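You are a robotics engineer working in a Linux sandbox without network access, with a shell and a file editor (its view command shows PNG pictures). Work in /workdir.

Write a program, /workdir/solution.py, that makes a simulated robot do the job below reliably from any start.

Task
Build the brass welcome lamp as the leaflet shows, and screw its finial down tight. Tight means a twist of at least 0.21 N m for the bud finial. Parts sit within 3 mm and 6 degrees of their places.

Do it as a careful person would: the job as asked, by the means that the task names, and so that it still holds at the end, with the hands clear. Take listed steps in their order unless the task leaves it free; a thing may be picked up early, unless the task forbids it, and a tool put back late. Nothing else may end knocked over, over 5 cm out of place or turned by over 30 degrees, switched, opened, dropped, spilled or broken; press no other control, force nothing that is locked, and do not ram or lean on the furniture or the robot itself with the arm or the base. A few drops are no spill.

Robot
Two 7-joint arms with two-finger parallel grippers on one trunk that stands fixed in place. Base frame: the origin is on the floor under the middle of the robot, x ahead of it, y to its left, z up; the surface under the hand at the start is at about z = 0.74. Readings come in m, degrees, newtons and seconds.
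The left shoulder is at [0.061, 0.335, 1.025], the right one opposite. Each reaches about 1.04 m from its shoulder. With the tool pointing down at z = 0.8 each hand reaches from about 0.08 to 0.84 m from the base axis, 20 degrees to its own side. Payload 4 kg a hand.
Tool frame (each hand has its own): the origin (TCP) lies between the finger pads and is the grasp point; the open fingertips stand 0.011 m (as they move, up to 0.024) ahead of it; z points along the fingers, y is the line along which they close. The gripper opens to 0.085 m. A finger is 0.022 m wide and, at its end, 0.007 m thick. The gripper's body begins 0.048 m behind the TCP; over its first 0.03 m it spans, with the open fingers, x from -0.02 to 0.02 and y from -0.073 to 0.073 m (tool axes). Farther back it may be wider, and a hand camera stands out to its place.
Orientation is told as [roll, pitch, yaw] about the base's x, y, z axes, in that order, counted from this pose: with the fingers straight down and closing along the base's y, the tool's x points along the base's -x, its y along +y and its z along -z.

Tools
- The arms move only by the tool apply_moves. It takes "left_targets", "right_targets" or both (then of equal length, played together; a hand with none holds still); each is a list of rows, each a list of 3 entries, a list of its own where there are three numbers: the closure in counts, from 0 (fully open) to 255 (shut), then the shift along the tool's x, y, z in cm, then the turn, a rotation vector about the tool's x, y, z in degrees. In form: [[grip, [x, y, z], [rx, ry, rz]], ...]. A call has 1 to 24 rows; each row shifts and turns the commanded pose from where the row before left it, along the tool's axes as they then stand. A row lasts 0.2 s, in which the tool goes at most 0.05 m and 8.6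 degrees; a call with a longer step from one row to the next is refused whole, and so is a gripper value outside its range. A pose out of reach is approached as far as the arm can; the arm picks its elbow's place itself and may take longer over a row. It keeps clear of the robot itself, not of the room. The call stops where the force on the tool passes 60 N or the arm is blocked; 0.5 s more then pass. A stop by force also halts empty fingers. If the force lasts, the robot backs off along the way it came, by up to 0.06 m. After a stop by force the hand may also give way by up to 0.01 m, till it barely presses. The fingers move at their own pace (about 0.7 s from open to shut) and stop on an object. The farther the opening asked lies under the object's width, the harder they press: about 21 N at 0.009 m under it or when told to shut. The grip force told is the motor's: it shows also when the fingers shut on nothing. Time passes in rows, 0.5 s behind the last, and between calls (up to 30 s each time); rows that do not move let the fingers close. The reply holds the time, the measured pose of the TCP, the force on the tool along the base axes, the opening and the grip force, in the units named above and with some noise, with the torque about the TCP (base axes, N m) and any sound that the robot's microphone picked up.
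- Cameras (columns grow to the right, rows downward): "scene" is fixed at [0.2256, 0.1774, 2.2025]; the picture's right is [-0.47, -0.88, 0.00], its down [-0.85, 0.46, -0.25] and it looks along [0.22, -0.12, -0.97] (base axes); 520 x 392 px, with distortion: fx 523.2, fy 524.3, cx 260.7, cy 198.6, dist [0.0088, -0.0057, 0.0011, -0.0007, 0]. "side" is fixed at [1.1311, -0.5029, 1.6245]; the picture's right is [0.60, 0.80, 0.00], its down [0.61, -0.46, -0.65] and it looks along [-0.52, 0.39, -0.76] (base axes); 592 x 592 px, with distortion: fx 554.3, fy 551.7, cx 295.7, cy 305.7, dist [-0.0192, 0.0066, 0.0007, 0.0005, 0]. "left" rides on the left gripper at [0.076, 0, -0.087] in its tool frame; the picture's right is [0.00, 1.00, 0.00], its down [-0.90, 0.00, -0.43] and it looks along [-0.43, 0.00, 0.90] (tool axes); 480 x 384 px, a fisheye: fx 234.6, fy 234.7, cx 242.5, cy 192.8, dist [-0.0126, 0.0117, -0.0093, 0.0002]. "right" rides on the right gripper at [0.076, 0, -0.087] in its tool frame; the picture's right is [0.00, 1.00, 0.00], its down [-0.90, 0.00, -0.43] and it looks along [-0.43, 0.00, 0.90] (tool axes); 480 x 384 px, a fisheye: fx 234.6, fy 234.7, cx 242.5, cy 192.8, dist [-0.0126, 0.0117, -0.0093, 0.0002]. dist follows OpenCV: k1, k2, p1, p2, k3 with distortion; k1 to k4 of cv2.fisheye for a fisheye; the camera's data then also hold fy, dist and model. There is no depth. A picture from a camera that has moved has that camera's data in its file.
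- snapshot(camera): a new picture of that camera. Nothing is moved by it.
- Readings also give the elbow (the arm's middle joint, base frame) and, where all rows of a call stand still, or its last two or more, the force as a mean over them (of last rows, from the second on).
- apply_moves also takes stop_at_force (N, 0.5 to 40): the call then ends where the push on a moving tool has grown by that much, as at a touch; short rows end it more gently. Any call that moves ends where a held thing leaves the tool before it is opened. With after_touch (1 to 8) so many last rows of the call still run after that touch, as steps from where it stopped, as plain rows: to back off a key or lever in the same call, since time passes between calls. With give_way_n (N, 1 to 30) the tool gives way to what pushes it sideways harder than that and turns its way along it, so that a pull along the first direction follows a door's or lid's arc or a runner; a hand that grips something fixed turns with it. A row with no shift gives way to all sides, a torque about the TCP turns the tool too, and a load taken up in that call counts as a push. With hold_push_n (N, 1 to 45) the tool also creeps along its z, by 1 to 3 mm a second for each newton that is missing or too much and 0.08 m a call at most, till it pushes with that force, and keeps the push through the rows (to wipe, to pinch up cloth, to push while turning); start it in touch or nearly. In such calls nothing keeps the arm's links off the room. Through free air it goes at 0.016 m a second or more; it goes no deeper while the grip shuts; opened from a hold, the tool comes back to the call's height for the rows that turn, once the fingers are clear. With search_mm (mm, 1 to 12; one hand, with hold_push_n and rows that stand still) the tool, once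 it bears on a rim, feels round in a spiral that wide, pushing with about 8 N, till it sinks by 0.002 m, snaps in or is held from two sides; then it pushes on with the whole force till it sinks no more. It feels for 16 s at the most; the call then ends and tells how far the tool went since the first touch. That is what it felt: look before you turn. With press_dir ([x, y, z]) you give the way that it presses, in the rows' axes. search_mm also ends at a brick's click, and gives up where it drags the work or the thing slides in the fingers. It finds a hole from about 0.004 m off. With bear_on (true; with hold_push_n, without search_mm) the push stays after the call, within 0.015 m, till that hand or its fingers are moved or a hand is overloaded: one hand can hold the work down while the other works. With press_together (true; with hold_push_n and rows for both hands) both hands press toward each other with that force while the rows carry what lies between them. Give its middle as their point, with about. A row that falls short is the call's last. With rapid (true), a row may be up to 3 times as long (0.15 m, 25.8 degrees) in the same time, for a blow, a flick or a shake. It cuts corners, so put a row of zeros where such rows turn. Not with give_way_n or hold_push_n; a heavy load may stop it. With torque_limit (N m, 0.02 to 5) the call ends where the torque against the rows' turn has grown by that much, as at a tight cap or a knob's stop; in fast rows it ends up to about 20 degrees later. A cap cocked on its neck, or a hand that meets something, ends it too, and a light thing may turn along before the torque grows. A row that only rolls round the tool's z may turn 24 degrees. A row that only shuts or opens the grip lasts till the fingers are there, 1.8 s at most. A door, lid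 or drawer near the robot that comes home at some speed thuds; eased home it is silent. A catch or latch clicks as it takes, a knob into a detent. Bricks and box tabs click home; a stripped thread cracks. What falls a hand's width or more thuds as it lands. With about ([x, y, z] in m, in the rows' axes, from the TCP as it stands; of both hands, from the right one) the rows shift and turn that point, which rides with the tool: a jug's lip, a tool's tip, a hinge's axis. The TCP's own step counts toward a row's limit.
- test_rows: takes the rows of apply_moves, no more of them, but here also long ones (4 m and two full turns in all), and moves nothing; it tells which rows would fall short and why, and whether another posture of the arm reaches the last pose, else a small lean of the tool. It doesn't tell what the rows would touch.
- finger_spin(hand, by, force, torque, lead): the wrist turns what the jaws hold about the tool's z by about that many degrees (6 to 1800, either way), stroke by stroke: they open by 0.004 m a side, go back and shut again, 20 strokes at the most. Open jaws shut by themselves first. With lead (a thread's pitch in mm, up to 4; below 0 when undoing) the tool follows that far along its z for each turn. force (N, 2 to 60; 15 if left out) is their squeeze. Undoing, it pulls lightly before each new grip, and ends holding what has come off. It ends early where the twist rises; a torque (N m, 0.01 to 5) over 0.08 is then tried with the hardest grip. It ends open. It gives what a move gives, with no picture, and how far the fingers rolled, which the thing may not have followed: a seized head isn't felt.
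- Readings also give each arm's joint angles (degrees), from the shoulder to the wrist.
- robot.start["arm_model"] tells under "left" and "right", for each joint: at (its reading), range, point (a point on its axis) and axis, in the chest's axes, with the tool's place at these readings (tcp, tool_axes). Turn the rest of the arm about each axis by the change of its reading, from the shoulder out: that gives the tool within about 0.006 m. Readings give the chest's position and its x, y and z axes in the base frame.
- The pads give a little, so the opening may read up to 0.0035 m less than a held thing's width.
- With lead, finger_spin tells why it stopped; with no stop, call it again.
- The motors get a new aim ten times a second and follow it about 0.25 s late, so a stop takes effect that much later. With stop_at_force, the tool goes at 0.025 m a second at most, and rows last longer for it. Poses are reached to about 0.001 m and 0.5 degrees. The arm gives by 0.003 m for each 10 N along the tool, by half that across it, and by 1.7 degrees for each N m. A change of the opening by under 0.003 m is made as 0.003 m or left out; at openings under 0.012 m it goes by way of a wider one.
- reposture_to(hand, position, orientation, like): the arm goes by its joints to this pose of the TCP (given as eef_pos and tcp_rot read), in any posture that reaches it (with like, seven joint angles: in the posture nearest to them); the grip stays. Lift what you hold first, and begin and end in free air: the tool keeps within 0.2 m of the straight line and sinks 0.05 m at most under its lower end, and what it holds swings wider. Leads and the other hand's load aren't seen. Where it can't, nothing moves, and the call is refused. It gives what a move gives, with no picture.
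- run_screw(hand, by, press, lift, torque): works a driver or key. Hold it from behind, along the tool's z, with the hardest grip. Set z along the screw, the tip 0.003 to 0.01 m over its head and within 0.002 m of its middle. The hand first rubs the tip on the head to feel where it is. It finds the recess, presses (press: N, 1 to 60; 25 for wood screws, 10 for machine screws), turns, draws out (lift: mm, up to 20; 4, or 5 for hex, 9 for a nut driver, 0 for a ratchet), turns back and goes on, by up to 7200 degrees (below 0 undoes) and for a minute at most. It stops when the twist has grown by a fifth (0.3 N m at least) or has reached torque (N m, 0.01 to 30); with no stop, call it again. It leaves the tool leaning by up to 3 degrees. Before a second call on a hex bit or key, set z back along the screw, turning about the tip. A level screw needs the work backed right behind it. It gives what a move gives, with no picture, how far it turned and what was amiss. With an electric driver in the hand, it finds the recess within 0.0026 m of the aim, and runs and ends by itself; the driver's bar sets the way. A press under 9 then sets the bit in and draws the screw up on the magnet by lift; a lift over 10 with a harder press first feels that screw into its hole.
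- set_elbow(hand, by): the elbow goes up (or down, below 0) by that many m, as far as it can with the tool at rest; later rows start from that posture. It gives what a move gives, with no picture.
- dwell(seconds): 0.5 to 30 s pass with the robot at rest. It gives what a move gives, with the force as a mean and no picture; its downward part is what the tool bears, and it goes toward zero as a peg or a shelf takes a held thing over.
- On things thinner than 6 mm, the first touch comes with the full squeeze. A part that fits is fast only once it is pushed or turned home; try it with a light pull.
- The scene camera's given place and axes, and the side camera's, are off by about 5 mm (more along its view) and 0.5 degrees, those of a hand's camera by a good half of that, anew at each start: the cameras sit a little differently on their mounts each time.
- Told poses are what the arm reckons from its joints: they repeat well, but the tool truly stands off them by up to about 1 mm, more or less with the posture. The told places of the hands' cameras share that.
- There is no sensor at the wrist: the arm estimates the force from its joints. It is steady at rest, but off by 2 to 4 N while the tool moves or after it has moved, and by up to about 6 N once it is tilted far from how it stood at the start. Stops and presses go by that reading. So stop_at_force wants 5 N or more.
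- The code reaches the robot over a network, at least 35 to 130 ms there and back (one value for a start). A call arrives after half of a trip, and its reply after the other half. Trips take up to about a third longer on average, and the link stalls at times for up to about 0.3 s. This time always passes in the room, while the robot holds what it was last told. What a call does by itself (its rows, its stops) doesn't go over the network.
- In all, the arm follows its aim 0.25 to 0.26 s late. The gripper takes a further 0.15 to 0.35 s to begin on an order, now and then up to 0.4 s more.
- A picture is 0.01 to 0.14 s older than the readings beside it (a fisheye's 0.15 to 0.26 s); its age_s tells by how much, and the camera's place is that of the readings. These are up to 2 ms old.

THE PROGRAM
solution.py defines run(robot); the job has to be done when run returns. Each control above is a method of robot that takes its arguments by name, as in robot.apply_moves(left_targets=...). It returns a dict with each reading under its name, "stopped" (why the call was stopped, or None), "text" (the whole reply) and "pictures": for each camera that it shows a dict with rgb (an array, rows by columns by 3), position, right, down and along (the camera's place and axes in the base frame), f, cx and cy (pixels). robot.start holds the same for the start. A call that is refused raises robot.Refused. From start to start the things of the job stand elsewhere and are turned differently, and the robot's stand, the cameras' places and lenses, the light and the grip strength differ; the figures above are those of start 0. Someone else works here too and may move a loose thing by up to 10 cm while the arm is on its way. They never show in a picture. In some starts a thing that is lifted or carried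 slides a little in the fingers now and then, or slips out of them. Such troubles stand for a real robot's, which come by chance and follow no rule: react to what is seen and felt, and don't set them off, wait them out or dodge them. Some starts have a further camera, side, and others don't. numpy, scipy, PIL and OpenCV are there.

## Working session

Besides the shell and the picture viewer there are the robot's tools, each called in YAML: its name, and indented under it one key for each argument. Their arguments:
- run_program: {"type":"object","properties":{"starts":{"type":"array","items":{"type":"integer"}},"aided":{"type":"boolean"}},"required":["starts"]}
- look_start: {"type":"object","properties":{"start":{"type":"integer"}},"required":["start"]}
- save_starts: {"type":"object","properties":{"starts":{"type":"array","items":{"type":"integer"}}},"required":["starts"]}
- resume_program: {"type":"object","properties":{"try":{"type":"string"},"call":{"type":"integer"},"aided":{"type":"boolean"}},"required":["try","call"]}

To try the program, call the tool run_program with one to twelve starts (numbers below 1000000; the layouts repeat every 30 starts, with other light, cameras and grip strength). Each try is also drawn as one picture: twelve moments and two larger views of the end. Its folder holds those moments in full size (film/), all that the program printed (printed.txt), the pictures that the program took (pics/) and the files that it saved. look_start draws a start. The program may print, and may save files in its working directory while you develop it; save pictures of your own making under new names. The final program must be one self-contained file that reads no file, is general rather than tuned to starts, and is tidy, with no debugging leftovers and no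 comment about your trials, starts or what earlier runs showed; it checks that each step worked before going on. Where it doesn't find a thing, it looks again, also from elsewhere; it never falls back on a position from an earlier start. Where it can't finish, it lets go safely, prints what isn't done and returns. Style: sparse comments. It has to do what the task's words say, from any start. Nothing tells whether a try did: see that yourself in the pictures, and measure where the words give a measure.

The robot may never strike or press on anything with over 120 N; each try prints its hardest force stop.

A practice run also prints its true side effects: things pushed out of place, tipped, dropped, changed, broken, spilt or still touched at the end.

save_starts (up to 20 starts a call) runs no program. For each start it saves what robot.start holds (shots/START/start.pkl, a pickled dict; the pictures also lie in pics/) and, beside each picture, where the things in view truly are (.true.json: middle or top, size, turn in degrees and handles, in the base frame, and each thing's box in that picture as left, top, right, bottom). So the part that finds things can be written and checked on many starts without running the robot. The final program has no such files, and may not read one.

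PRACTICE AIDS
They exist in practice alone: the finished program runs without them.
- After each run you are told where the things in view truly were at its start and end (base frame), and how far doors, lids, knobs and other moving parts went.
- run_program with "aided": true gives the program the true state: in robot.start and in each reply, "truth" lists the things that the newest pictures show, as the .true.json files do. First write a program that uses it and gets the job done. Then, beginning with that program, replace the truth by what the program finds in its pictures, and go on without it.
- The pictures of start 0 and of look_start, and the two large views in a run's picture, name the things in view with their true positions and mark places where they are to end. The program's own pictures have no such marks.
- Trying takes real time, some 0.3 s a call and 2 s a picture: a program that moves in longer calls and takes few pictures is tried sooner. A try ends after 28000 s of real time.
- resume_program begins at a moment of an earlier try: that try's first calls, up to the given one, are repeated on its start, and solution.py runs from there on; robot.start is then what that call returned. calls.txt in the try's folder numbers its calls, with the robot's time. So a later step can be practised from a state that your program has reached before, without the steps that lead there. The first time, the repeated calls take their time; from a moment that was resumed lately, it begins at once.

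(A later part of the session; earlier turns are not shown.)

```bash
cd /workdir && cat src/g_job.py
```

```text
# ---------------------------------------------------------------- the lamp

Seat = collections.namedtuple('Seat', 'base poses entry keep')
STEPS = [BELL, LARGE_DISH, BALL, HUB, *[ARM] * 6, CAP, SPOOL, SMALL_DISH, FINIAL, *[CUP] * 6]
STACK = [shape for shape in STEPS if shape not in (ARM, CUP)]
LEVEL = dict(zip(STACK, FOOT_DECK + np.cumsum([0] + [shape.high[2] for shape in STACK])))
IN_SLOT = shift(SLOT_AT, 0, HUB_DECK - TENON_DEPTH)
ON_PAD = shift(PEG_AT, 0, PAD_TOP)
PECKS = [(0, 0), (1, 0), (-1, 0), (0, 1), (0, -1), (2, 0), (-2, 0), (1.2, 1.2), (-1.2, -1.2), (1.2, -1.2), (-1.2, 1.2)]
REACH = 625.0
SURVEY_LEVEL = 1045.0
TRIES = 20
TIGHT, PITCH = 0.21, 1.0

UPRIGHT = np.array([20, 20, 0.3, 0.01, 0.01, 30])
SEATED = np.array([2, 2, 1, 1.5, 1.5, 5])
GRIPPED = np.array([0.6, 1.2, 0.6, 1.0, 1.5, 1.5])
SLIPPED = np.array([6, 1.5, 6, 3, 15, 3])
IN_AIR = np.array([3, 3, 3, 2, 2, 2])


def lamp_before(foot, shape):
    """The lamp that stands in the way when that shape's turn comes, with arms wherever they might be."""
    steps = STEPS[:len(STEPS) - STEPS[::-1].index(shape) - 1]
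    things = [foot] + [Thing(step, above(foot.pose, LEVEL[step])) for step in STACK if step in steps]
    for spin in SPINS[::2]:
        arm = above(foot.pose, LEVEL[HUB]) @ spin @ IN_SLOT
        things += [Thing(step, pose) for step, pose in ((ARM, arm), (CUP, arm @ ON_PAD)) if step in steps]
    return things


def gap_to_lane(points, start, end):
    way = end - start
    share = np.clip((points - start) @ way / (way @ way + 1e-9), 0, 1)
    return length(points - start - share[..., None] * way)


def outline_of(thing):
    return carry(thing.pose, thing.shape.skin)[:, :2]


def has_moved(thing, pose, distance, angle):
    step = step_between(pose, thing.pose, thing.shape.centre)
    return length(step[:3]) > distance or length(step[3:]) > angle


class Job:
    def __init__(self, robot):
        self.robot = robot
        self.hands = [Hand(robot, 'left'), Hand(robot, 'right')]
        self.furniture, self.loose, self.lamp = [], [], []
        self.table = self.site = None
        self.surveys, self.unsure, self.prepared = 0, True, False

    def things(self, *but):
        return [thing for thing in self.furniture + self.loose + self.lamp if thing not in but]

    def on_lamp(self, shape):
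        return [thing for thing in self.lamp if thing.shape is shape]

    def other(self, hand):
        return self.hands[hand is self.hands[0]]

    # ------------------------------------------------------------ getting about

    def surroundings(self, hand):
        return Obstacles(self.things() + [self.other(hand).as_thing()])

    def travel(self, hand, goal):
        poses = route(hand, goal, self.surroundings(hand))
        if poses is None:
            raise Setback(f'no free way for the {hand.name} hand')
        hand.follow(poses)

    def park(self, hand):
        if length(hand.pose[:3, 3] - hand.home[:3, 3]) > 15:
            self.travel(hand, hand.home)
            hand.straighten()

    def wake(self):
        for hand in self.hands:
            hand.send(between(hand.pose, above(hand.pose, max(1090 - hand.pose[2, 3], 0))))
        for hand in sorted(self.hands, key=lambda hand: -hand.pose[1, 3] * hand.side):
            hand.send(between(hand.pose, shift(hand.home[:3, 3] - hand.pose[:3, 3]) @ hand.pose))
            hand.straighten()

    def look_around(self, hand, offsets, targets=None):
        """Pictures from places beside the hand's own, as far as they are free, drawn back till the targets show."""
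        start, obstacles, views = hand.pose, self.surroundings(hand), []
        margin = min(obstacles.clearance(hand, start, hand.opening, hand.held) - 1, 6)
        aside = unit(start[:3, 1] * [1, 1, 0])
        for offset in offsets:
            places = [shift(aside * offset * share + np.cross(aside, Z) * back) @ start
                      for share in (1.0, 0.5, 0.0) for back in range(0, 80, 12)]
            if targets is not None:
                places.sort(key=lambda place: -hand.view(None, place).sees(targets, 4.0).sum())
            ways = (between(hand.pose, place, 12.0) for place in places)
            hand.follow(next((poses for poses in ways if obstacles.allow(hand, poses, margin)), [hand.pose]))
            views.append(hand.look())
        return views

    # ------------------------------------------------------------ knowing where things are

    def survey(self):
        views, self.surveys = [], self.surveys + 1
        stagger = (0, 35, -35)[(self.surveys - 1) % 3]
        for hand in self.hands:
            self.park(self.other(hand))
            hand.set_opening(FULL_OPENING)
            lanes = np.array([530, 380, 230, 80]) + stagger
            for x, yaw, ys in ((480, 90, lanes), (600, 270, lanes[::-1])):
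                for y in ys:
                    self.travel(hand, shift(x, y * hand.side, SURVEY_LEVEL) @ turn(Z, yaw * hand.side) @ DOWN)
                    views.append(hand.look())
        first = self.table is None
        if first:
            for hand in self.hands:
                hand.camera.balance([view.rgb for view in views if view.camera is hand.camera])
            calibrate(views, [], (14, 10, 6, 3, 2, 1.5))
        *self.table, self.furniture = find_furniture(views)
        if len(self.lamp) == 1:
            self.lamp = []
        if self.lamp:
            self.find_lamp(views)
        wanted = {shape: count - len(self.on_lamp(shape)) for shape, count in KIT.items()}
        parts = find_parts(views, *self.table, self.furniture, {s: n for s, n in wanted.items() if n}, self.lamp)
        if first:
            calibrate(views, [part for part in parts if part.score > 0.6], (2.5, 1.5, 1.5))
        self.lamp += [Thing(FOOT, shift(*part.pose[:2, 3], TABLE), UPRIGHT) for part in parts if part.shape is FOOT]
        self.loose = [part for part in parts if part.shape is not FOOT]
        note('survey', [(p.shape.name, *p.centre.round().astype(int).tolist(), round(p.score, 2).item(), round(tilt_of(p.pose @ DOWN))) for p in parts], [step_between(h.camera.told, h.camera.pose, np.zeros(3)) for h in self.hands], self.table, [(f.shape.name, f.pose[:2, 3], round(heading(f.pose[:3, 0]))) for f in self.furniture])  #DEV
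        if len(parts) < sum(wanted.values()) and (self.surveys % 3 or not self.lamp):
            raise Setback('not all parts were seen')

    def widest(self):
        return (self.on_lamp(LARGE_DISH) or self.lamp)[0]

    def shift_lamp(self, way):
        for thing in self.lamp:
            thing.pose = shift(way[0], way[1], 0) @ thing.pose

    def find_lamp(self, views):
        """Looks for the half built lamp all round the place where it stood."""
        widest = self.widest()
        near = best_views(widest, views, 5)
        ways = sorted(lattice((-110, -110, 0), (110, 110, 0), 12.0)[::2], key=length)
        trials = []
        for way in [np.zeros(3), *ways]:
            trial = Thing(widest.shape, shift(way) @ widest.pose, UPRIGHT)
            trials.append((fit(trial, near, coarse=(6, 3), fine=()), trial))
            if trials[-1][0] > 0.5:
                break
        self.shift_lamp(max(trials, key=lambda entry: entry[0])[1].centre - widest.centre)

    def measure(self, thing, views, least, others=None, **options):
        """Fits the thing to the views; where they don't show it, it isn't where it was."""
        before = thing.pose
        others = self.things() if others is None else others
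        others = [other for other in others if length(other.centre - thing.centre) < other.shape.radius + 150]
        score = fit(thing, views, others, **options)
        note_fit(sys._getframe(1).f_code.co_name, thing, views, others, score, before)  #DEV
        if score < least:
            thing.pose = before
            raise Setback(f'the {thing.shape.name} is not where it was expected')
        return score

    def check_hold(self, hand, views):
        """Finds how the part sits in the fingers, also if it has slid."""
        views, held = [view.in_tool_frame() for view in views], hand.held
        slid = Thing(held.shape, held.pose, SLIPPED)
        gain = self.measure(slid, views, 0, [], coarse=(9, 6, 4, 3)) - self.measure(held, views, 0, [])
        if gain > 0.03:
            held.pose = slid.pose
        self.measure(held, views, 0.3, [])

    # ------------------------------------------------------------ taking and leaving

    def taking(self, part, slack=0.0):
        return Passage(self.things(part), [part], HOVER, 3.0, slack)

    def leaving(self, seat, *but, slack=0.0):
        if seat.base is None:
            return Passage(self.things(*but), [], HOVER, 5.0, slack)
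        return Passage(self.things(*but, *self.lamp), self.lamp, seat.entry + 14, 5.0, slack)

    def goals(self, seat):
        """The poses that a part may take in the seat, straight under those at which it enters."""
        base = np.eye(4) if seat.base is None else seat.base.pose
        return [above(base @ pose @ shift(seat.entry * Z), -seat.entry) for pose in seat.poses]

    def grasp(self, plan):
        """Shuts the hand on the part; False if the plan turns out not to suit the way the part lies."""
        hand, part, grip, way = plan
        other = self.other(hand)
        others = self.things() + [other.as_thing()] * bool(other.held)
        if not other.held:
            self.park(other)
        self.travel(hand, shift(way * HOVER) @ part.pose @ grip.pose)
        hand.set_opening(grip.opening)
        views = self.look_around(hand, (20, -20))
        self.measure(part, views, 0.3, others, coarse=(8, 5, 3, 3))
        tool = part.pose @ grip.pose
        if self.taking(part, 0.8).tightness(hand, tool, way, grip.width, grip.opening) == math.inf:
            return False
        hand.settle(shift(way * HOVER) @ tool, 1.0)
        hand.grip, hand.way_out = grip, hand.pose
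        if hand.feel(shift(way * 7) @ tool, 8, 5.0) or hand.feel(shift(way * 1.5) @ tool, 6, 1.5):
            raise Setback(f'the fingers met something on the way to the {part.shape.name}')
        self.measure(part, views + [hand.look()], 0.3, others)
        hand.settle(part.pose @ grip.pose, 0.7)
        hand.set_opening(grip.width - 12)
        if not -5 < hand.opening - grip.width < 2.5:
            raise Setback(f'the fingers did not shut on the {part.shape.name}')
        return True

    def pick(self, plan):
        hand, part, grip, way = plan
        if not self.grasp(plan):
            return False
        self.loose.remove(part)
        hand.held = Thing(part.shape, inverse(hand.pose) @ part.pose, GRIPPED)
        hand.back_out()
        self.check_hold(hand, [hand.look()])
        return True

    def pose_in(self, seat, hand):
        """The number of the seat's pose that suits the way the part is held, or None."""
        leaving = self.leaving(seat, slack=2.0)
        tools = [goal @ inverse(hand.held.pose) for goal in self.goals(seat)]
        return cheapest((abs(heading(hand.pose[:3, 1] @ tool[:3, 1::-1])) / 400, number,
                         [(leaving, hand, tool, Z, *hand.grip[1:3])]) for number, tool in enumerate(tools))[1]

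    def bring(self, hand, seat):
        """Carries the held part over the seat, and tells which of the seat's poses it is to take."""
        number = self.pose_in(seat, hand)
        if number is None:
            raise Setback(f'the {hand.held.shape.name} cannot be set down as it is held')
        self.travel(hand, above(self.goals(seat)[number] @ inverse(hand.held.pose), self.leaving(seat).distance))
        return number

    def put_down(self, hand, seat):
        part = Thing(hand.held.shape, self.goals(seat)[self.bring(hand, seat)])
        self.check_hold(hand, [hand.look()])
        tool = part.pose @ inverse(hand.held.pose)
        hand.move(above(tool, HOVER))
        hand.way_out = hand.pose
        if hand.feel(above(tool, 5), 8, 5.0):
            raise Setback('the place is not free')
        hand.feel(above(tool, -1.5), 5, 1.0)
        hand.let_go()
        hand.back_out()
        self.loose.append(part)
        self.measure(part, [hand.look()], 0.3, coarse=(6, 4, 3))

    def get_rid(self, hand):
        """Sets the held part down in a roomy place: in a way that it rests, or else just as it is held."""
        part = Thing(hand.held.shape, hand.pose @ hand.held.pose)
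        for seat in self.places(part):
            if self.pose_in(seat, hand) is not None:
                return self.put_down(hand, seat)
        raise Setback(f'there is no place for the {part.shape.name}')

    def lay_down(self, hand):
        """Lowers whatever the fingers hold till it touches the table, and lets go."""
        part = Thing(hand.held.shape, hand.pose @ hand.held.pose)
        for spot in self.spots(part):
            poses = route(hand, shift(spot[:3, 3] + 110 * Z - part.centre) @ hand.pose, self.surroundings(hand))
            if poses:
                hand.follow(poses)
                hand.way_out = hand.pose
                hand.feel(above(hand.pose, -table_clearance(hand.pose, hand.opening)), 6, 4.0)
                hand.let_go()
                hand.back_out()
                return
        raise Setback(f'there is no way to set the {part.shape.name} down')

    def spots(self, part):
        """Roomy places on the table within easy reach, clear of the lamp and of the foot's way to its site."""
        low, high = self.table
        size = part.shape.radius
        places = lattice(low + size + 25, high - size - 25, 20.0)
        room = cKDTree(np.concatenate([outline_of(thing) for thing in self.things(part)])).query(places)[0] - size
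        reach = np.min([length(places - hand.shoulder[:2]) for hand in self.hands], 0)
        cost = 3 * (1 - np.minimum(room, 70) / 70) + ((reach - 480) / 150) ** 4 + length(places - part.centre[:2]) / 500
        free = (room > 12) & (length(places - self.site) > 165 + size)
        free &= gap_to_lane(places, self.lamp[0].pose[:2, 3], self.site) > 85 + size
        chosen = []
        for place in places[free][np.argsort(cost[free])]:
            if all(length(place - other) > 45 for other in chosen):
                chosen.append(place)
        return [shift(*place, TABLE) for place in chosen[:60]]

    def places(self, part):
        """Seats on the table, first those in which the part stands upright."""
        spots = self.spots(part)
        return [Seat(None, [spot @ spin @ rest for spin in SPINS[::2]], 0, None) for rest in part.shape.rests for spot in spots]

    def can_take(self, part):
        """Whether a hand will get at the part, with a grip that can stand it upright, when its turn comes."""
        lamp = lamp_before(Thing(FOOT, shift(*self.site, TABLE)), part.shape)
        taking = Passage(self.things(part, *self.lamp) + lamp, [part], HOVER, 3.5)
        grips = [grip for grip in all_grips(part.shape) if tilt_of(part.shape.rests[0] @ grip.pose) < STEEPEST]
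        return cheapest(ways_to_take(self.hands, part, grips + TENON_GRIPS * (part.shape is ARM), taking))[0] < 5
< truncated lines 305-308 >
...    taking, grips, here = self.taking(part), all_grips(part.shape), part.pose
        if part.shape is ARM and here[2, 2] < 0.7:
            return self.hand_over(part)

        def passes(test, pose):
            part.pose = pose
            passed = has_moved(part, here, 40, 360) or abs(pose[2, 2] - here[2, 2]) > 0.3 or test is tests[0]
            passed = passed and test(part)
            part.pose = here
            return passed

        seats = self.places(part)
        for upright, test in itertools.product((True, False), tests):
            for seat in (seat for seat in seats if (seat.poses[0][2, 2] > 0.9) == upright):
                leaving = self.leaving(seat, part)
                if cheapest(ways_to_carry(self.hands, part, grips, taking, seat.poses, leaving))[1] is None:
                    continue
                if upright and part.shape is not ARM:
                    seat = seat._replace(poses=seat.poses if passes(test, seat.poses[0]) else [])
                else:
                    seat = seat._replace(poses=[pose for pose in seat.poses if passes(test, pose)])
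                _, plan = cheapest(ways_to_carry(self.hands, part, grips, taking, seat.poses, leaving))
                if plan:
                    note('SET ASIDE', part.shape.name, part.centre, 'to', seat.poses[0][:2, 3], plan.hand.name, plan.grip[1:], test.__name__)  #DEV
                    if self.pick(plan):
                        self.put_down(plan.hand, seat)
                    return
        raise Setback(f'the {part.shape.name} lies where neither hand can take it')

    def hand_over(self, part):
        """Stands up an arm that lies on its side: one hand lifts it by the tenon, the other takes it from there."""
        _, plan = cheapest(ways_to_take(self.hands, part, TENON_GRIPS, self.taking(part)))
        if plan is None:
            raise Setback('an arm lies where neither hand can take it')
        giver, taker = plan.hand, self.other(plan.hand)
        meeting = Passage(self.things(part), [], HOVER, 13.0)
        _, choice = cheapest(ways_to_meet(giver, plan.grip, taker, all_grips(ARM), meeting))
        note('HAND OVER', part.centre, giver.name, choice and (choice[0][:3, 3], choice[1]))  #DEV
        if choice is None:
            raise Setback('the hands have no room to meet')
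        pose, grip = choice
        if not self.pick(plan):
            return
        self.travel(giver, pose @ plan.grip.pose)
        self.check_hold(giver, [giver.look()])
        part = Thing(ARM, giver.pose @ giver.held.pose, IN_AIR)
        if not self.grasp(Plan(taker, part, grip, -(part.pose @ grip.pose)[:3, 2])):
            raise Setback('the other hand cannot take the arm')
        taker.held, taker.way_out = Thing(ARM, inverse(taker.pose) @ part.pose, GRIPPED), None
        giver.way_out = giver.pose @ shift(-HOVER * Z)
        giver.let_go()
        giver.back_out()
        self.park(giver)
        self.check_hold(taker, [taker.look()])
        self.get_rid(taker)

    # ------------------------------------------------------------ making room

    def choose_site(self):
        """The place within both hands' reach to which the foot is most easily slid."""
        here = self.lamp[0].pose[:2, 3]
        fixed = [outline_of(thing) for thing in self.furniture]
        loose = [(outline_of(part), part.shape) for part in self.loose]
        least, best = math.inf, here
        for site in [here, *lattice((self.table[0][0] + 85, -180), (620, 180), 15.0)]:
            reach = [length(site - hand.shoulder[:2]) for hand in self.hands]
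            if max(reach) > REACH + 12 * (site is here) or min(reach) < 440:
                continue
            gaps = [min(gap_to_lane(points, here, site).min() - 78, length(points - site).min() - 95) for points in fixed]
            cost = length(site - here) / 150 + (site is not here) + max(-min(gaps, default=0), 0) * (0.05 if site is here else 1)
            for points, shape in loose:
                if site is not here and gap_to_lane(points, here, site).min() < 76:
                    cost += 1
                elif length(points - site).min() < (125 if shape in STEPS[4:] else 90):
                    cost += 0.6
            if cost < least:
                least, best = cost, site
        return best

    def site_foot(self):
        foot = self.lamp[0]
        here, self.site = foot.pose[:2, 3], self.choose_site()
        note('SITE', here, self.site)  #DEV
        if length(self.site - here) < 1:
            return True
        for part in self.loose:
            if gap_to_lane(outline_of(part), here, self.site).min() < 76:
                self.set_aside(part, self.can_take)
                return False
        way = shift(*(self.site - here), 0)
        around = Obstacles(self.things(foot))
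        there = Passage(self.things(foot), [Thing(FOOT, way @ foot.pose)], HOVER, 5.0)
        options = [(cost, plan, passages + [(there, plan.hand, way @ foot.pose @ plan.grip.pose, plan.way, *plan.grip[1:3])])
                   for cost, plan, passages in ways_to_take(self.hands, foot, GRIPS[FOOT], self.taking(foot))
                   for tool in [foot.pose @ plan.grip.pose]
                   if plan.way is not Z and around.allow(plan.hand, between(tool, way @ tool), 4)]
        _, plan = cheapest(options)
        if plan is None:
            raise Setback('the foot cannot be slid')
        if self.grasp(plan):
            hand, start = plan.hand, plan.hand.pose
            hand.feel(shift(*(self.site - foot.pose[:2, 3]), 0) @ start, 35, 5.0)
            self.shift_lamp(hand.pose[:3, 3] - start[:3, 3])
            hand.way_out = shift(plan.way * HOVER) @ hand.pose
            hand.let_go()
            hand.back_out()
            self.measure(foot, self.look_around(hand, (20, -20)), 0.3, coarse=(10, 6, 4, 3))
        return False

    def make_room(self):
        """Moves away the parts that the growing lamp would shut in."""
        for part in list(self.loose):
            if not self.can_take(part):
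                self.set_aside(part, self.can_take)
                return False
        return True

    # ------------------------------------------------------------ assembling

    def free_seats(self, shape):
        foot = self.lamp[0]
        if shape is ARM:
            seats = [Seat(self.on_lamp(HUB)[0], [spin @ IN_SLOT], TENON_DEPTH, None) for spin in SPINS[::4]]
        elif shape is CUP:
            seats = [Seat(arm, [ON_PAD @ spin for spin in SPINS], ARM.high[2] - PAD_TOP, None) for arm in self.on_lamp(ARM)]
        else:
            spins = SPINS
            if shape is SMALL_DISH:
                spins = [turn(Z, heading(self.on_lamp(HUB)[0].pose[:3, 0])) @ spin for spin in SPINS[2::4]]
            seats = [Seat(foot, [above(spin, LEVEL[shape]) for spin in spins], ROD_TOP - LEVEL[shape],
                          lambda points: points[:, 2] > max(LEVEL[shape] + 2, 160))]
        return [seat for seat in seats
                if all(length(carry(seat.base.pose, seat.poses[0][:3, 3]) - part.pose[:3, 3]) > 12 for part in self.on_lamp(shape))]

    def best_plan(self, parts):
        """The cheapest way found to bring one of these like parts to a free seat: its cost, plan and seat."""
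        best = math.inf, None, None
        for seat, part in itertools.product(self.free_seats(parts[0].shape), parts):
            cost, plan = cheapest(ways_to_carry(self.hands, part, GRIPS[part.shape], self.taking(part), self.goals(seat),
                                                self.leaving(seat, part)))
            if cost < best[0]:
                best = cost, plan, seat
            if cost < 0.7:
                break
        return best

    def can_add(self, part):
        return self.best_plan([part])[0] < 3.5

    def aim(self, hand, seat):
        """Measures the seat and the held part in the same pictures."""
        mouth = carry(seat.base.pose @ seat.poses[0], [seat.entry * Z, max(seat.entry - 25, 0) * Z])
        views = self.look_around(hand, (45, -45, 0), mouth)
        widest = self.widest()
        trial = Thing(widest.shape, widest.pose, UPRIGHT)
        self.measure(trial, views, 0.15, self.things(widest), coarse=(8, 5, 3), fine=())
        if has_moved(trial, widest.pose, 2.0, 90):
            self.shift_lamp(trial.centre - widest.centre)
        before = seat.base.pose
        self.measure(seat.base, views, 0.25, keep=seat.keep, fine=(4, 2.5, 1.5, 1.5))
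        if seat.base.shape is HUB:
            for arm in self.on_lamp(ARM):
                arm.pose = seat.base.pose @ inverse(before) @ arm.pose
        self.check_hold(hand, views)

    def enter(self, hand, tool, entry, depth):
        """Starts the held part into its seat, trying places close by while it lands on the rim."""
        ahead = unit(hand.pose[:3, 0] * [1, 1, 0])
        for a, b in PECKS:
            line = shift(a * ahead + b * np.cross(Z, ahead)) @ tool
            hand.come_down(above(line, entry))
            hand.feel(above(hand.pose, -10.5), 5, 0.7)
            note('peck', a, b, 'off line', hand.pose[:3, 3] - above(line, entry)[:3, 3])  #DEV
            if hand.pose[2, 3] - tool[2, 3] < entry - depth:
                return line
            hand.move(above(hand.pose, 8), 3.0)
        raise Setback(f'the {hand.held.shape.name} does not go in')

    def insert(self, hand, tool, entry):
        line = self.enter(hand, tool, entry, 4.0)
        for _ in range(4):
            if hand.pose[2, 3] - tool[2, 3] > 6:
                hand.feel(above(line, 4), 9, 5.0)
        for force in (6, 9, 12):
            hand.feel(above(line, -2.5), force, 0.7)
            note('seated', hand.pose[:3, 3] - tool[:3, 3])  #DEV
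            if hand.pose[2, 3] - tool[2, 3] < 1.5:
                break
        if hand.pose[2, 3] - tool[2, 3] > 5:
            raise Setback(f'the {hand.held.shape.name} is stuck')

    def screw_on(self, hand, tool, entry):
        self.enter(hand, tool, entry, 2.5)
        hand.held = None
        for _ in range(6):
            stopped = hand.call('finger_spin', hand=hand.name, by=720, force=20, torque=1.2 * TIGHT, lead=PITCH)
            note('spin', hand.pose[:3, 3] - tool[:3, 3], hand.readings.get('fingers rolled'), stopped)  #DEV
            hand.asked = hand.grip.opening
            if (stopped or hand.pose[2, 3] - tool[2, 3] < -2) and self.tighten(hand, tool) > 1.2 * TIGHT:
                return
        raise Setback('the finial does not come tight')

    def tighten(self, hand, tool):
        """Twists the finial with the hardest grip, and tells the twist that it stood, in N m."""
        hand.unwind()
        hand.settle(shift(tool[:3, 3] - hand.pose[:3, 3]) @ hand.pose, 1.0)
        hand.set_opening(0)
        slack = hand.twist()
        hand.send([hand.pose @ turn(Z, angle) for angle in range(1, 25)], torque_limit=1.8 * TIGHT)
        taut = hand.twist()
        hand.set_opening(hand.grip.opening)
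        after = hand.twist()
        note('TWIST', slack, taut, after)  #DEV
        return taut - (slack + after) / 2

    def add(self, shape):
        parts = [part for part in self.loose if part.shape is shape]
        if not parts:
            raise Setback(f'no {shape.name} is in sight')
        cost, plan, seat = self.best_plan(parts)
        if plan is None:
            return self.set_aside(parts[self.surveys % len(parts)], self.can_add, self.can_take)
        hand = plan.hand
        note('ADD', shape.name, plan.part.centre, hand.name, np.array(plan.grip[1:]), 'cost %.2f' % cost, 'way', plan.way)  #DEV
        if not self.pick(plan):
            return
        number = self.bring(hand, seat)
        self.aim(hand, seat)
        part = Thing(shape, self.goals(seat)[number], SEATED)
        tool = part.pose @ inverse(hand.held.pose)
        hand.way_out = above(tool, max(seat.entry + 14, 60))
        try:
            (self.screw_on if shape is FINIAL else self.insert)(hand, tool, seat.entry)
        except Setback as trouble:
            note('TROUBLE', trouble)  #DEV
            if hand.held:
                raise
        hand.let_go()
        hand.way_out = above(hand.pose, hand.way_out[2, 3] - hand.pose[2, 3])
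        hand.move(above(hand.pose, 40), 8.0)
        views = [hand.look()]
        hand.back_out()
        views.append(hand.look())
        if shape is HUB:
            self.find_slots(part, views)
        goal = part.pose
        self.measure(part, views, 0.25, fine=(4, 2.5, 1.5, 1.5))
        note('PLACED', shape.name, step_between(goal, part.pose, shape.centre))  #DEV
        self.lamp.append(part)

    def find_slots(self, hub, views):
        trials = [Thing(HUB, hub.pose @ turn(Z, angle), SEATED) for angle in range(0, 60, 4)]
        hub.pose = max(trials, key=lambda trial: fit(trial, views, self.things(hub), fine=(2.5, 1.5))).pose

    # ------------------------------------------------------------ the whole job

    def free_hands(self):
        """Backs both hands out of where they are, and sets down what they hold."""
        for hand in sorted(self.hands, key=lambda hand: bool(hand.held)):
            if hand.grip and not hand.held:
                hand.let_go()
            hand.back_out()
            if not hand.held and self.other(hand).held:
                self.park(hand)
        for hand in self.hands:
            try:
                if hand.held:
                    self.check_hold(hand, [hand.look()])
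                    self.get_rid(hand)
            except Setback:
                hand.back_out()
                if hand.held:
                    self.lay_down(hand)

    def advance(self):
        """Does the next thing that the job needs."""
        if self.unsure:
            self.free_hands()
            self.survey()
            self.unsure = False
        elif len(self.lamp) == 1 and not self.prepared:
            self.prepared = self.site_foot() and self.make_room()
        else:
            self.add(STEPS[len(self.lamp) - 1])

    def build(self):
        if self.table is None:  #DEV
            self.wake()
        tries = 0
        while len(self.lamp) <= len(STEPS):
            built = len(self.lamp)
            note_state(self, 'survey' if self.unsure else STEPS[len(self.lamp) - 1].name)  #DEV
            try:
                self.advance()
            except Setback as trouble:
                note('SETBACK', trouble)  #DEV
                self.unsure, self.prepared = True, False
                CALLS[1] += 1  #DEV
                if CALLS[1] > MAX_SETBACKS: raise SystemExit  #DEV
            tries = 0 if len(self.lamp) > built else tries + 1
            if tries > TRIES:
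                raise Setback('too many tries')
        for hand in self.hands:
            self.park(hand)


def run(robot):
    job = Job(robot)
    try:
        job.build()
    except (Setback, SystemExit) as trouble:
        print('Not done:', trouble, len(job.lamp))
    finally:  #DEV
        note_save(job)  #DEV
```

```bash
cd /workdir && sed -n 300,310p src/g_job.py && cat src/e_hand.py src/f_plan.py
```

```text
        """Whether a hand will get at the part, with a grip that can stand it upright, when its turn comes."""
        lamp = lamp_before(Thing(FOOT, shift(*self.site, TABLE)), part.shape)
        taking = Passage(self.things(part, *self.lamp) + lamp, [part], HOVER, 3.5)
        grips = [grip for grip in all_grips(part.shape) if tilt_of(part.shape.rests[0] @ grip.pose) < STEEPEST]
        return cheapest(ways_to_take(self.hands, part, grips + TENON_GRIPS * (part.shape is ARM), taking))[0] < 5

    def set_aside(self, part, *tests):
        """Moves the part to a place where it passes the first of the tests that it can pass anywhere."""
        taking, grips, here = self.taking(part), all_grips(part.shape), part.pose
        if part.shape is ARM and here[2, 2] < 0.7:
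            return self.hand_over(part)

# ---------------------------------------------------------------- moving a hand

DOWN = np.diag([-1.0, 1, -1, 1])
UPPER_ARM, FOREARM, WRIST = 420.8, 314.3, 309.5


class Setback(Exception):
    """A step went wrong in a way that a fresh look may mend."""


def tilt_of(tool):
    return angle_between(tool[:3, 2], -Z)


def above(pose, height):
    return shift(height * Z) @ pose


class Hand:
    def __init__(self, robot, name):
        self.robot, self.name, self.readings = robot, name, robot.start
        self.side = 1 if name == 'left' else -1
        self.shoulder = np.array(robot.start['chest position']) * 1000 + [60, 330 * self.side, 0]
        self.home = shift(380, 480 * self.side, 1110) @ turn(Z, 180) @ DOWN
        self.camera = Camera(robot.start['pictures'][name], self.pose)
        self.asked, self.held, self.grip, self.way_out = self.opening, None, None, None

    def reading(self, name):
        return self.readings[f'{self.name}_{name}']

    @property
    def pose(self):
        roll, pitch, yaw = self.reading('tcp_rot')
        return shift(np.array(self.reading('eef_pos')) * 1000) @ turn(Z, yaw) @ turn(Y, pitch) @ turn(X, roll) @ DOWN

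    @property
    def opening(self):
        return min(self.reading('width') * 1000, FULL_OPENING)

    def posture(self, tool):
        """The joint angles for that pose with the elbow up, or None where the arm should not go."""
        way = tool[:3, 3] - WRIST * tool[:3, 2] - self.shoulder
        span = math.sqrt(way @ way)
        if not 275 < span < 720:
            return None
        azimuth = heading(way)
        lean = math.degrees(math.acos(way[2] / span)
                            - math.acos((UPPER_ARM ** 2 + span ** 2 - FOREARM ** 2) / (2 * UPPER_ARM * span)))
        bend = math.degrees(math.acos((span ** 2 - UPPER_ARM ** 2 - FOREARM ** 2) / (2 * UPPER_ARM * FOREARM)))
        wrist = (turn(Y, -lean - bend) @ turn(Z, -azimuth) @ tool)[:3, :3]
        twist, flex = heading(wrist[:2, 2]), math.degrees(math.acos(min(wrist[2, 2], 1)))
        roll = heading((wrist[2, 0], -wrist[2, 1]))
        if abs(azimuth) < 95 and abs(twist) < 120 and 12 < flex < 110 and abs(roll) < 158:
            return np.array([azimuth, lean, 0, bend, twist, flex, roll])
        return None

    def strain(self, tool):
        """About 0 in the middle of the joints' ranges, 1 and more near their ends."""
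        angles = self.posture(tool)
        if angles is None:
            return math.inf
        return (((angles - [0, 0, 0, 80, 0, 62, 0]) / [90, 120, 1, 56, 115, 48, 145]) ** 4).sum()

    def forearm(self, tool):
        """Points along the forearm, in the tool frame."""
        twist, flex, roll = self.posture(tool)[4:]
        way = (turn(Z, 180 - roll) @ turn(Y, -flex))[:3, 2]
        return -WRIST * Z - np.outer((50, 120, 190), way)

    def call(self, control, /, **arguments):
        try:
            self.readings = getattr(self.robot, control)(**arguments)
        except self.robot.Refused as reason:
            raise Setback(f'a move was refused: {reason}') from None
        note_call(self, control, arguments)  #DEV
        stopped = self.readings['stopped']
        if self.held and (self.opening < self.grip.width - 5.5 or 'left the tool' in (stopped or '')):
            self.held = None
            raise Setback(f'the {self.name} hand lost what it held')
        return stopped

    def row(self, start, end):
        step = inverse(start) @ end
        count = round(255 * (1 - np.clip(self.asked / FULL_OPENING, 0, 1)))
        return [count, (step[:3, 3] / 10).tolist(), rotation_of(step).tolist()]

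    def send(self, poses, **options):
        poses = [self.pose, *poses]
        rows = [self.row(start, end) for start, end in zip(poses, poses[1:])]
        for first in range(0, len(rows), 24):
            stopped = self.call('apply_moves', **{f'{self.name}_targets': rows[first:first + 24]}, **options)
            if stopped:
                return stopped
        return None

    def follow(self, poses):
        stopped = self.send(poses)
        if stopped or length(self.pose[:3, 3] - poses[-1][:3, 3]) > 10:
            raise Setback(f'the {self.name} hand did not get through: {stopped}')

    def move(self, goal, step=25.0):
        self.follow(between(self.pose, goal, step))

    def settle(self, goal, tolerance=0.35):
        for _ in range(4):
            error = step_between(self.pose, goal, np.zeros(3))
            if length(error[:3]) < tolerance and length(error[3:]) < 0.4:
                break
            self.move(goal, 10.0)

    def come_down(self, goal):
        """Stops just over the goal, in steps that each make good the last one's error."""
        for height, step in ((9, 10.0), (6.5, 3.0), (4.5, 3.0), (2.5, 3.0)):
            self.move(above(goal, height), step)

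    def feel(self, goal, force, step):
        """Moves till the goal or a touch, and tells whether there was a touch."""
        return bool(self.send(between(self.pose, goal, step), stop_at_force=force))

    def set_opening(self, opening):
        self.asked = opening
        self.send([self.pose])

    def unwind(self):
        """Rolls the wrist back to the middle of its range."""
        roll = self.reading('joint angles')[6] * self.side
        self.follow([self.pose @ turn(Z, -angle) for angle in np.linspace(0, roll, int(abs(roll) / 15) + 2)[1:]])

    def twist(self):
        """The mean of a few readings of the torque about the vertical."""
        readings = []
        for _ in range(5):
            self.call('dwell', seconds=0.5)
            readings.append(self.reading('moment')[2])
        return np.mean(readings)

    def let_go(self):
        self.held = None
        if self.grip:
            self.set_opening(max(self.grip.opening, self.opening))
        self.grip = None

    def back_out(self):
        """Goes straight to the pose from which the hand came into a tight place."""
        if self.way_out is not None:
            self.move(self.way_out, 8.0 if self.held else 12.0)
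        self.way_out = None

    def view(self, rgb, tool):
        return View(rgb, self.camera, tool, gripper(self.opening + 1.5 * bool(self.held)), self.held)

    def look(self):
        self.send([self.pose])
        rgb = np.asarray(self.robot.snapshot(camera=self.name)['pictures'][self.name]['rgb'])
        CALLS[0] += 1  #DEV
        view = self.view(rgb, self.pose)
        note_view(view)  #DEV
        return view

    def straighten(self):
        """Brings the arm home in the posture that the plans assume."""
        angles = self.posture(self.home) * [-self.side, 1, 1, 1, self.side, 1, self.side]
        self.call('reposture_to', hand=self.name, position=(self.home[:3, 3] / 1000).tolist(),
                  orientation=[0, 0, 180], like=angles.tolist())

    def as_thing(self):
        return Thing(gripper(self.opening), self.pose)


# ---------------------------------------------------------------- keeping clear

FAR = 14.0


def table_clearance(tool, opening):
    shape = gripper(opening)
    return (carry(tool, shape.corners)[..., 2].min(1) - shape.room).min() - TABLE


class Obstacles:
    def __init__(self, things):
        self.skins = [carry(thing.pose, thing.shape.skin) for thing in things]
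        self.centres = np.array([thing.centre for thing in things]).reshape(-1, 3)
        self.radii = np.array([thing.shape.radius for thing in things])

    def clearance(self, hand, tool, opening, held=None):
        """How far the hand, its forearm and what it holds stay from the things, up to FAR."""
        shape, forearm = gripper(opening), hand.forearm(tool)
        lows, highs = np.r_[shape.lows, forearm - 50], np.r_[shape.highs, forearm + 50]
        room, least = np.r_[shape.room, 5, 5, 5], FAR
        centres = uncarry(tool, self.centres)
        near = box_distance(centres[:, None], lows, highs) - self.radii[:, None] - room < FAR
        for index in np.flatnonzero(near.any(1)):
            boxes, points = near[index], uncarry(tool, self.skins[index])
            points = points[((points > lows[boxes].min(0) - 20) & (points < highs[boxes].max(0) + 20)).all(1)]
            if len(points):
                least = min(least, (box_distance(points[:, None], lows[boxes], highs[boxes]) - room[boxes]).min())
        if held:
            for index in np.flatnonzero(length(centres - held.centre) - self.radii < held.shape.radius + FAR):
                least = min(least, held.distance(uncarry(tool, self.skins[index])).min())
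        return least

    def allow(self, hand, poses, margin):
        """Whether the hand can go through these poses without unwinding its wrist or coming too near."""
        postures = [hand.posture(pose) for pose in poses]
        if any(angles is None for angles in postures) or np.abs(np.diff(postures, axis=0)).max(initial=0) > 60:
            return False
        return all(self.clearance(hand, pose, hand.opening, hand.held) >= margin for pose in poses)


def lifted(hand, tool, level):
    """The pose raised to that level, and drawn toward the shoulder if it is then out of reach."""
    tool = above(tool, max(level - tool[2, 3], 0))
    inward = unit((hand.shoulder - tool[:3, 3]) * [1, 1, 0])
    return next((pose for pose in (shift(inward * far) @ tool for far in range(0, 200, 20))
                 if hand.strain(pose) < 2.2), tool)


def route(hand, goal, obstacles):
    """Poses that lead the hand to the goal: as low and as direct as the things allow."""
    start = hand.pose
    if hand.posture(start) is None or hand.posture(goal) is None:
        return None

    def leg(first, last, margin):
        for winding in (0, 1) if margin > 8 else (0,):
            poses = between(first, last, 25.0 if hand.held else 35.0, winding)
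            if obstacles.allow(hand, [first, *poses], margin):
                return poses
        return None

    near_start, near_goal = (min(obstacles.clearance(hand, pose, hand.opening, hand.held) - 1.5, 10)
                             for pose in (start, goal))
    lowest = max(min(start[2, 3], goal[2, 3]), TABLE + 110)
    detours = [None] + [hand.home @ turn(Z, roll) for roll in (0, -90, 90)]
    for detour in detours:
        for level in sorted({lowest, *(level for level in (930, 990, 1050, 1110) if level > lowest)}):
            stops = [lifted(hand, start, level), lifted(hand, goal, level)]
            if detour is not None:
                stops.insert(1, shift(hand.shoulder[0] + 400, hand.shoulder[1], max(level, 1000)) @ shift(-detour[:3, 3])
                             @ detour)
            stops, poses = [start, *stops, goal], []
            for first, last, margin in zip(stops, stops[1:], [near_start, *[10] * (len(stops) - 3), near_goal]):
                part = leg(first, last, margin)
                if part is None:
                    break
                poses += part
            else:
                return poses
    return None

# ---------------------------------------------------------------- grips and plans

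Grip = collections.namedtuple('Grip', 'pose width opening cost')
Plan = collections.namedtuple('Plan', 'hand part grip way')
SPINS = [turn(Z, angle) for angle in range(0, 360, 15)]
PITCHES = (0, 20, -20, -32, -40, 45, -45)
HOVER = 60.0
STEEPEST = 53.0


def pinches(width, point, depth, pitches=PITCHES, corner=False, spare=14.0, frame=np.eye(4), cost=0.0):
    """Grips that put the point that far behind the fingertips, or with corner near the pads' lowest corner."""
    grips = []
    for pitch in pitches:
        on_pad = -9 * corner * np.clip(pitch / 25, -1, 1), 0, tip_depth(width) - depth
        pose = frame @ shift(point) @ turn(Y, pitch) @ DOWN @ inverse(shift(on_pad))
        grips.append(Grip(pose, width, min(width + spare, FULL_OPENING), cost + (wrap(pitch, 90 if abs(pitch) > 70 else 360) / 55) ** 2))
    return grips


def all_round(*families):
    return [grip._replace(pose=spin @ grip.pose) for grips in families for grip in grips for spin in SPINS]


def either_way(*families):
    return [grip._replace(pose=grip.pose @ turn(Z, roll)) for grips in families for grip in grips for roll in (0, 180)]


UNDERNEATH = turn(X, 180)
SIDEWAYS = (90, -90, 135, -135)
GRIPS = {
    FOOT: all_round(pinches(8, 62 * Z, 12, (-40, -48), spare=28)),
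    BELL: all_round(pinches(29.4, 33 * Z, 7)),
    LARGE_DISH: all_round(pinches(26, 9 * Z, 2.5, corner=True)),
    BALL: all_round(pinches(38, 20 * Z, 8)),
    HUB: all_round(pinches(78, 6 * Z, 2.5, corner=True)),
    CAP: all_round(pinches(63, 4.5 * Z, 2.5, corner=True, spare=10)),
    SPOOL: all_round(pinches(28, 43.6 * Z, 7)),
    SMALL_DISH: all_round(pinches(26, 11 * Z, 2.5, corner=True, spare=10)),
    FINIAL: all_round(pinches(32, 17.5 * Z, 7, (0,))),
    CUP: all_round(pinches(38, 21 * Z, 6)),
    ARM: either_way(pinches(ARM_WIDTH, (16, 0, 20), 3, (0, 16, 30), spare=13),
                    pinches(ARM_WIDTH, (25, 0, 27), 7, (-16, 0, 16, 30, 44), spare=13, cost=0.4)),
}
SPARE_GRIPS = {
    BELL: all_round(pinches(45, -5 * Z, 5, (0, 45, -45, 90, -90), frame=UNDERNEATH)),
    BALL: all_round(pinches(38, 20 * Z, 8, (90, -90))),
    SPOOL: all_round(pinches(28, 43.6 * Z, 5, (90, -90))),
    FINIAL: all_round(pinches(32, 17.5 * Z, 7, (42, -42, 47, -47, *SIDEWAYS))),
    CUP: all_round(pinches(38, 21 * Z, 5, (*SIDEWAYS, 180))),
    ARM: either_way(*(pinches(width, point, depth, range(-64, 49, 16), spare=10, cost=0.5) for width, point, depth in (
        (ARM_WIDTH, (22, 0, 24), 4), (ARM_WIDTH, (36, 0, 28), 5), (22, (PEG_AT, 0, 26), 4)))),
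}
TENON_GRIPS = either_way(*(pinches(TENON_HEIGHT, (-3, -side * TENON_HEIGHT / 2, 0), 3.4, (6,), frame=turn(X, -side * 90))
                           for side in (-1, 1)))


class Passage:
    """Rates the straight way on which a hand comes to a pose to grip or to let go."""

    def __init__(self, things, own, distance, margin, slack=0.0):
        self.things, self.own = Obstacles(things), Obstacles(own)
        self.distance, self.margin, self.slack, self.known = distance, margin, slack, {}

    def remembered(self, rate, hand, tool, way, *more):
        key = rate.__name__, hand.name, (tool.round(2) + 0.0).tobytes(), way[2] == 1, *more
            self.known[key] = rate(hand, tool, way, *more)

    def strain(self, hand, tool, way):
        if tilt_of(tool) > STEEPEST + 3 * self.slack:
            return math.inf
        return max(hand.strain(tool), hand.strain(shift(way * self.distance) @ tool))

    def tightness(self, hand, tool, way, width, opening):
        poses = [shift(way * far) @ tool for far in np.linspace(0, self.distance, int(self.distance / 18) + 2)]
        if table_clearance(tool, width) < 0.4 - self.slack / 2 or any(hand.posture(pose) is None for pose in poses):
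            return math.inf
        least, own = self.things.clearance(hand, tool, width), 4.0
        for pose in poses:
            least = min(least, self.things.clearance(hand, pose, opening))
            own = min(own, self.own.clearance(hand, pose, opening))
            if min(least - self.margin, own - 0.4) < -self.slack:
                return math.inf
        return 2 * (1 - least / FAR) ** 3 + 1.5 * (1 - own / 4) ** 2


def cheapest(options):
    """Each option is a choice and the passages that it takes; they are looked at closely only while they can win."""
    rated = [(cost + sum(passage.remembered(passage.strain, *where[:3]) for passage, *where in passages),
              choice, passages) for cost, choice, passages in options]
    least, best = math.inf, None
    for cost, choice, passages in sorted(rated, key=lambda entry: entry[0]):
        if cost >= least:
            break
        for passage, *where in passages:
            if cost < least:
                cost += passage.remembered(passage.tightness, *where)
        if cost < least:
            least, best = cost, choice
    return least, best


def all_grips(shape):
    return GRIPS[shape] + SPARE_GRIPS.get(shape, [])


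def ways_to_take(hands, part, grips, passage):
    for hand in hands:
        for grip in grips:
            tool = part.pose @ grip.pose
            for cost, way in ((0.0, Z), (1.5, -tool[:3, 2])):
                if passage.remembered(passage.strain, hand, tool, way) < math.inf:
                    yield grip.cost + cost, Plan(hand, part, grip, way), [(passage, hand, tool, way, *grip[1:3])]


def ways_to_carry(hands, part, grips, taking, goals, leaving):
    for cost, plan, passages in ways_to_take(hands, part, grips, taking):
        for goal in goals:
            tool = goal @ plan.grip.pose
            if leaving.remembered(leaving.strain, plan.hand, tool, Z) < math.inf:
                yield cost, plan, passages + [(leaving, plan.hand, tool, Z, *plan.grip[1:3])]


def hands_apart(first, second):
    """Whether two hands can come to these grips on one part, and leave them, without touching."""
    backs = [shift(-far * Z) for far in (0, 15, 30)]
    pairs = [(first.pose, second.pose @ back) for back in backs] + [(first.pose @ back, second.pose) for back in backs]
    return all(gripper(second.opening).distance(carry(inverse(b) @ a, gripper(first.opening).skin)).min() > 5
               for a, b in pairs)


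def ways_to_meet(giver, given, taker, grips, passage):
    """Poses in the air at which the taker, coming from its own side, can grip what the giver holds."""
    for grip in filter(functools.partial(hands_apart, given), grips):
        first, second = given.pose[:3, 2], grip.pose[:3, 2]
        up, left, axes = -unit(first + second), unit(second - first) * giver.side, np.eye(4)
        axes[:3, :3] = np.cross(left, up), left, up
        for x, y, z, yaw in itertools.product((420, 500, 580), (-240, -120, 0, 120, 240), (110, 190, 270), (-25, 0, 25)):
            pose = shift(x, y, TABLE + z) @ turn(Z, yaw) @ axes
            passages = [(passage, hand, pose @ each.pose, -(pose @ each.pose)[:3, 2], *each[1:3])
                        for hand, each in ((giver, given), (taker, grip))]
            yield grip.cost + z / 200, (pose, grip), passages
```

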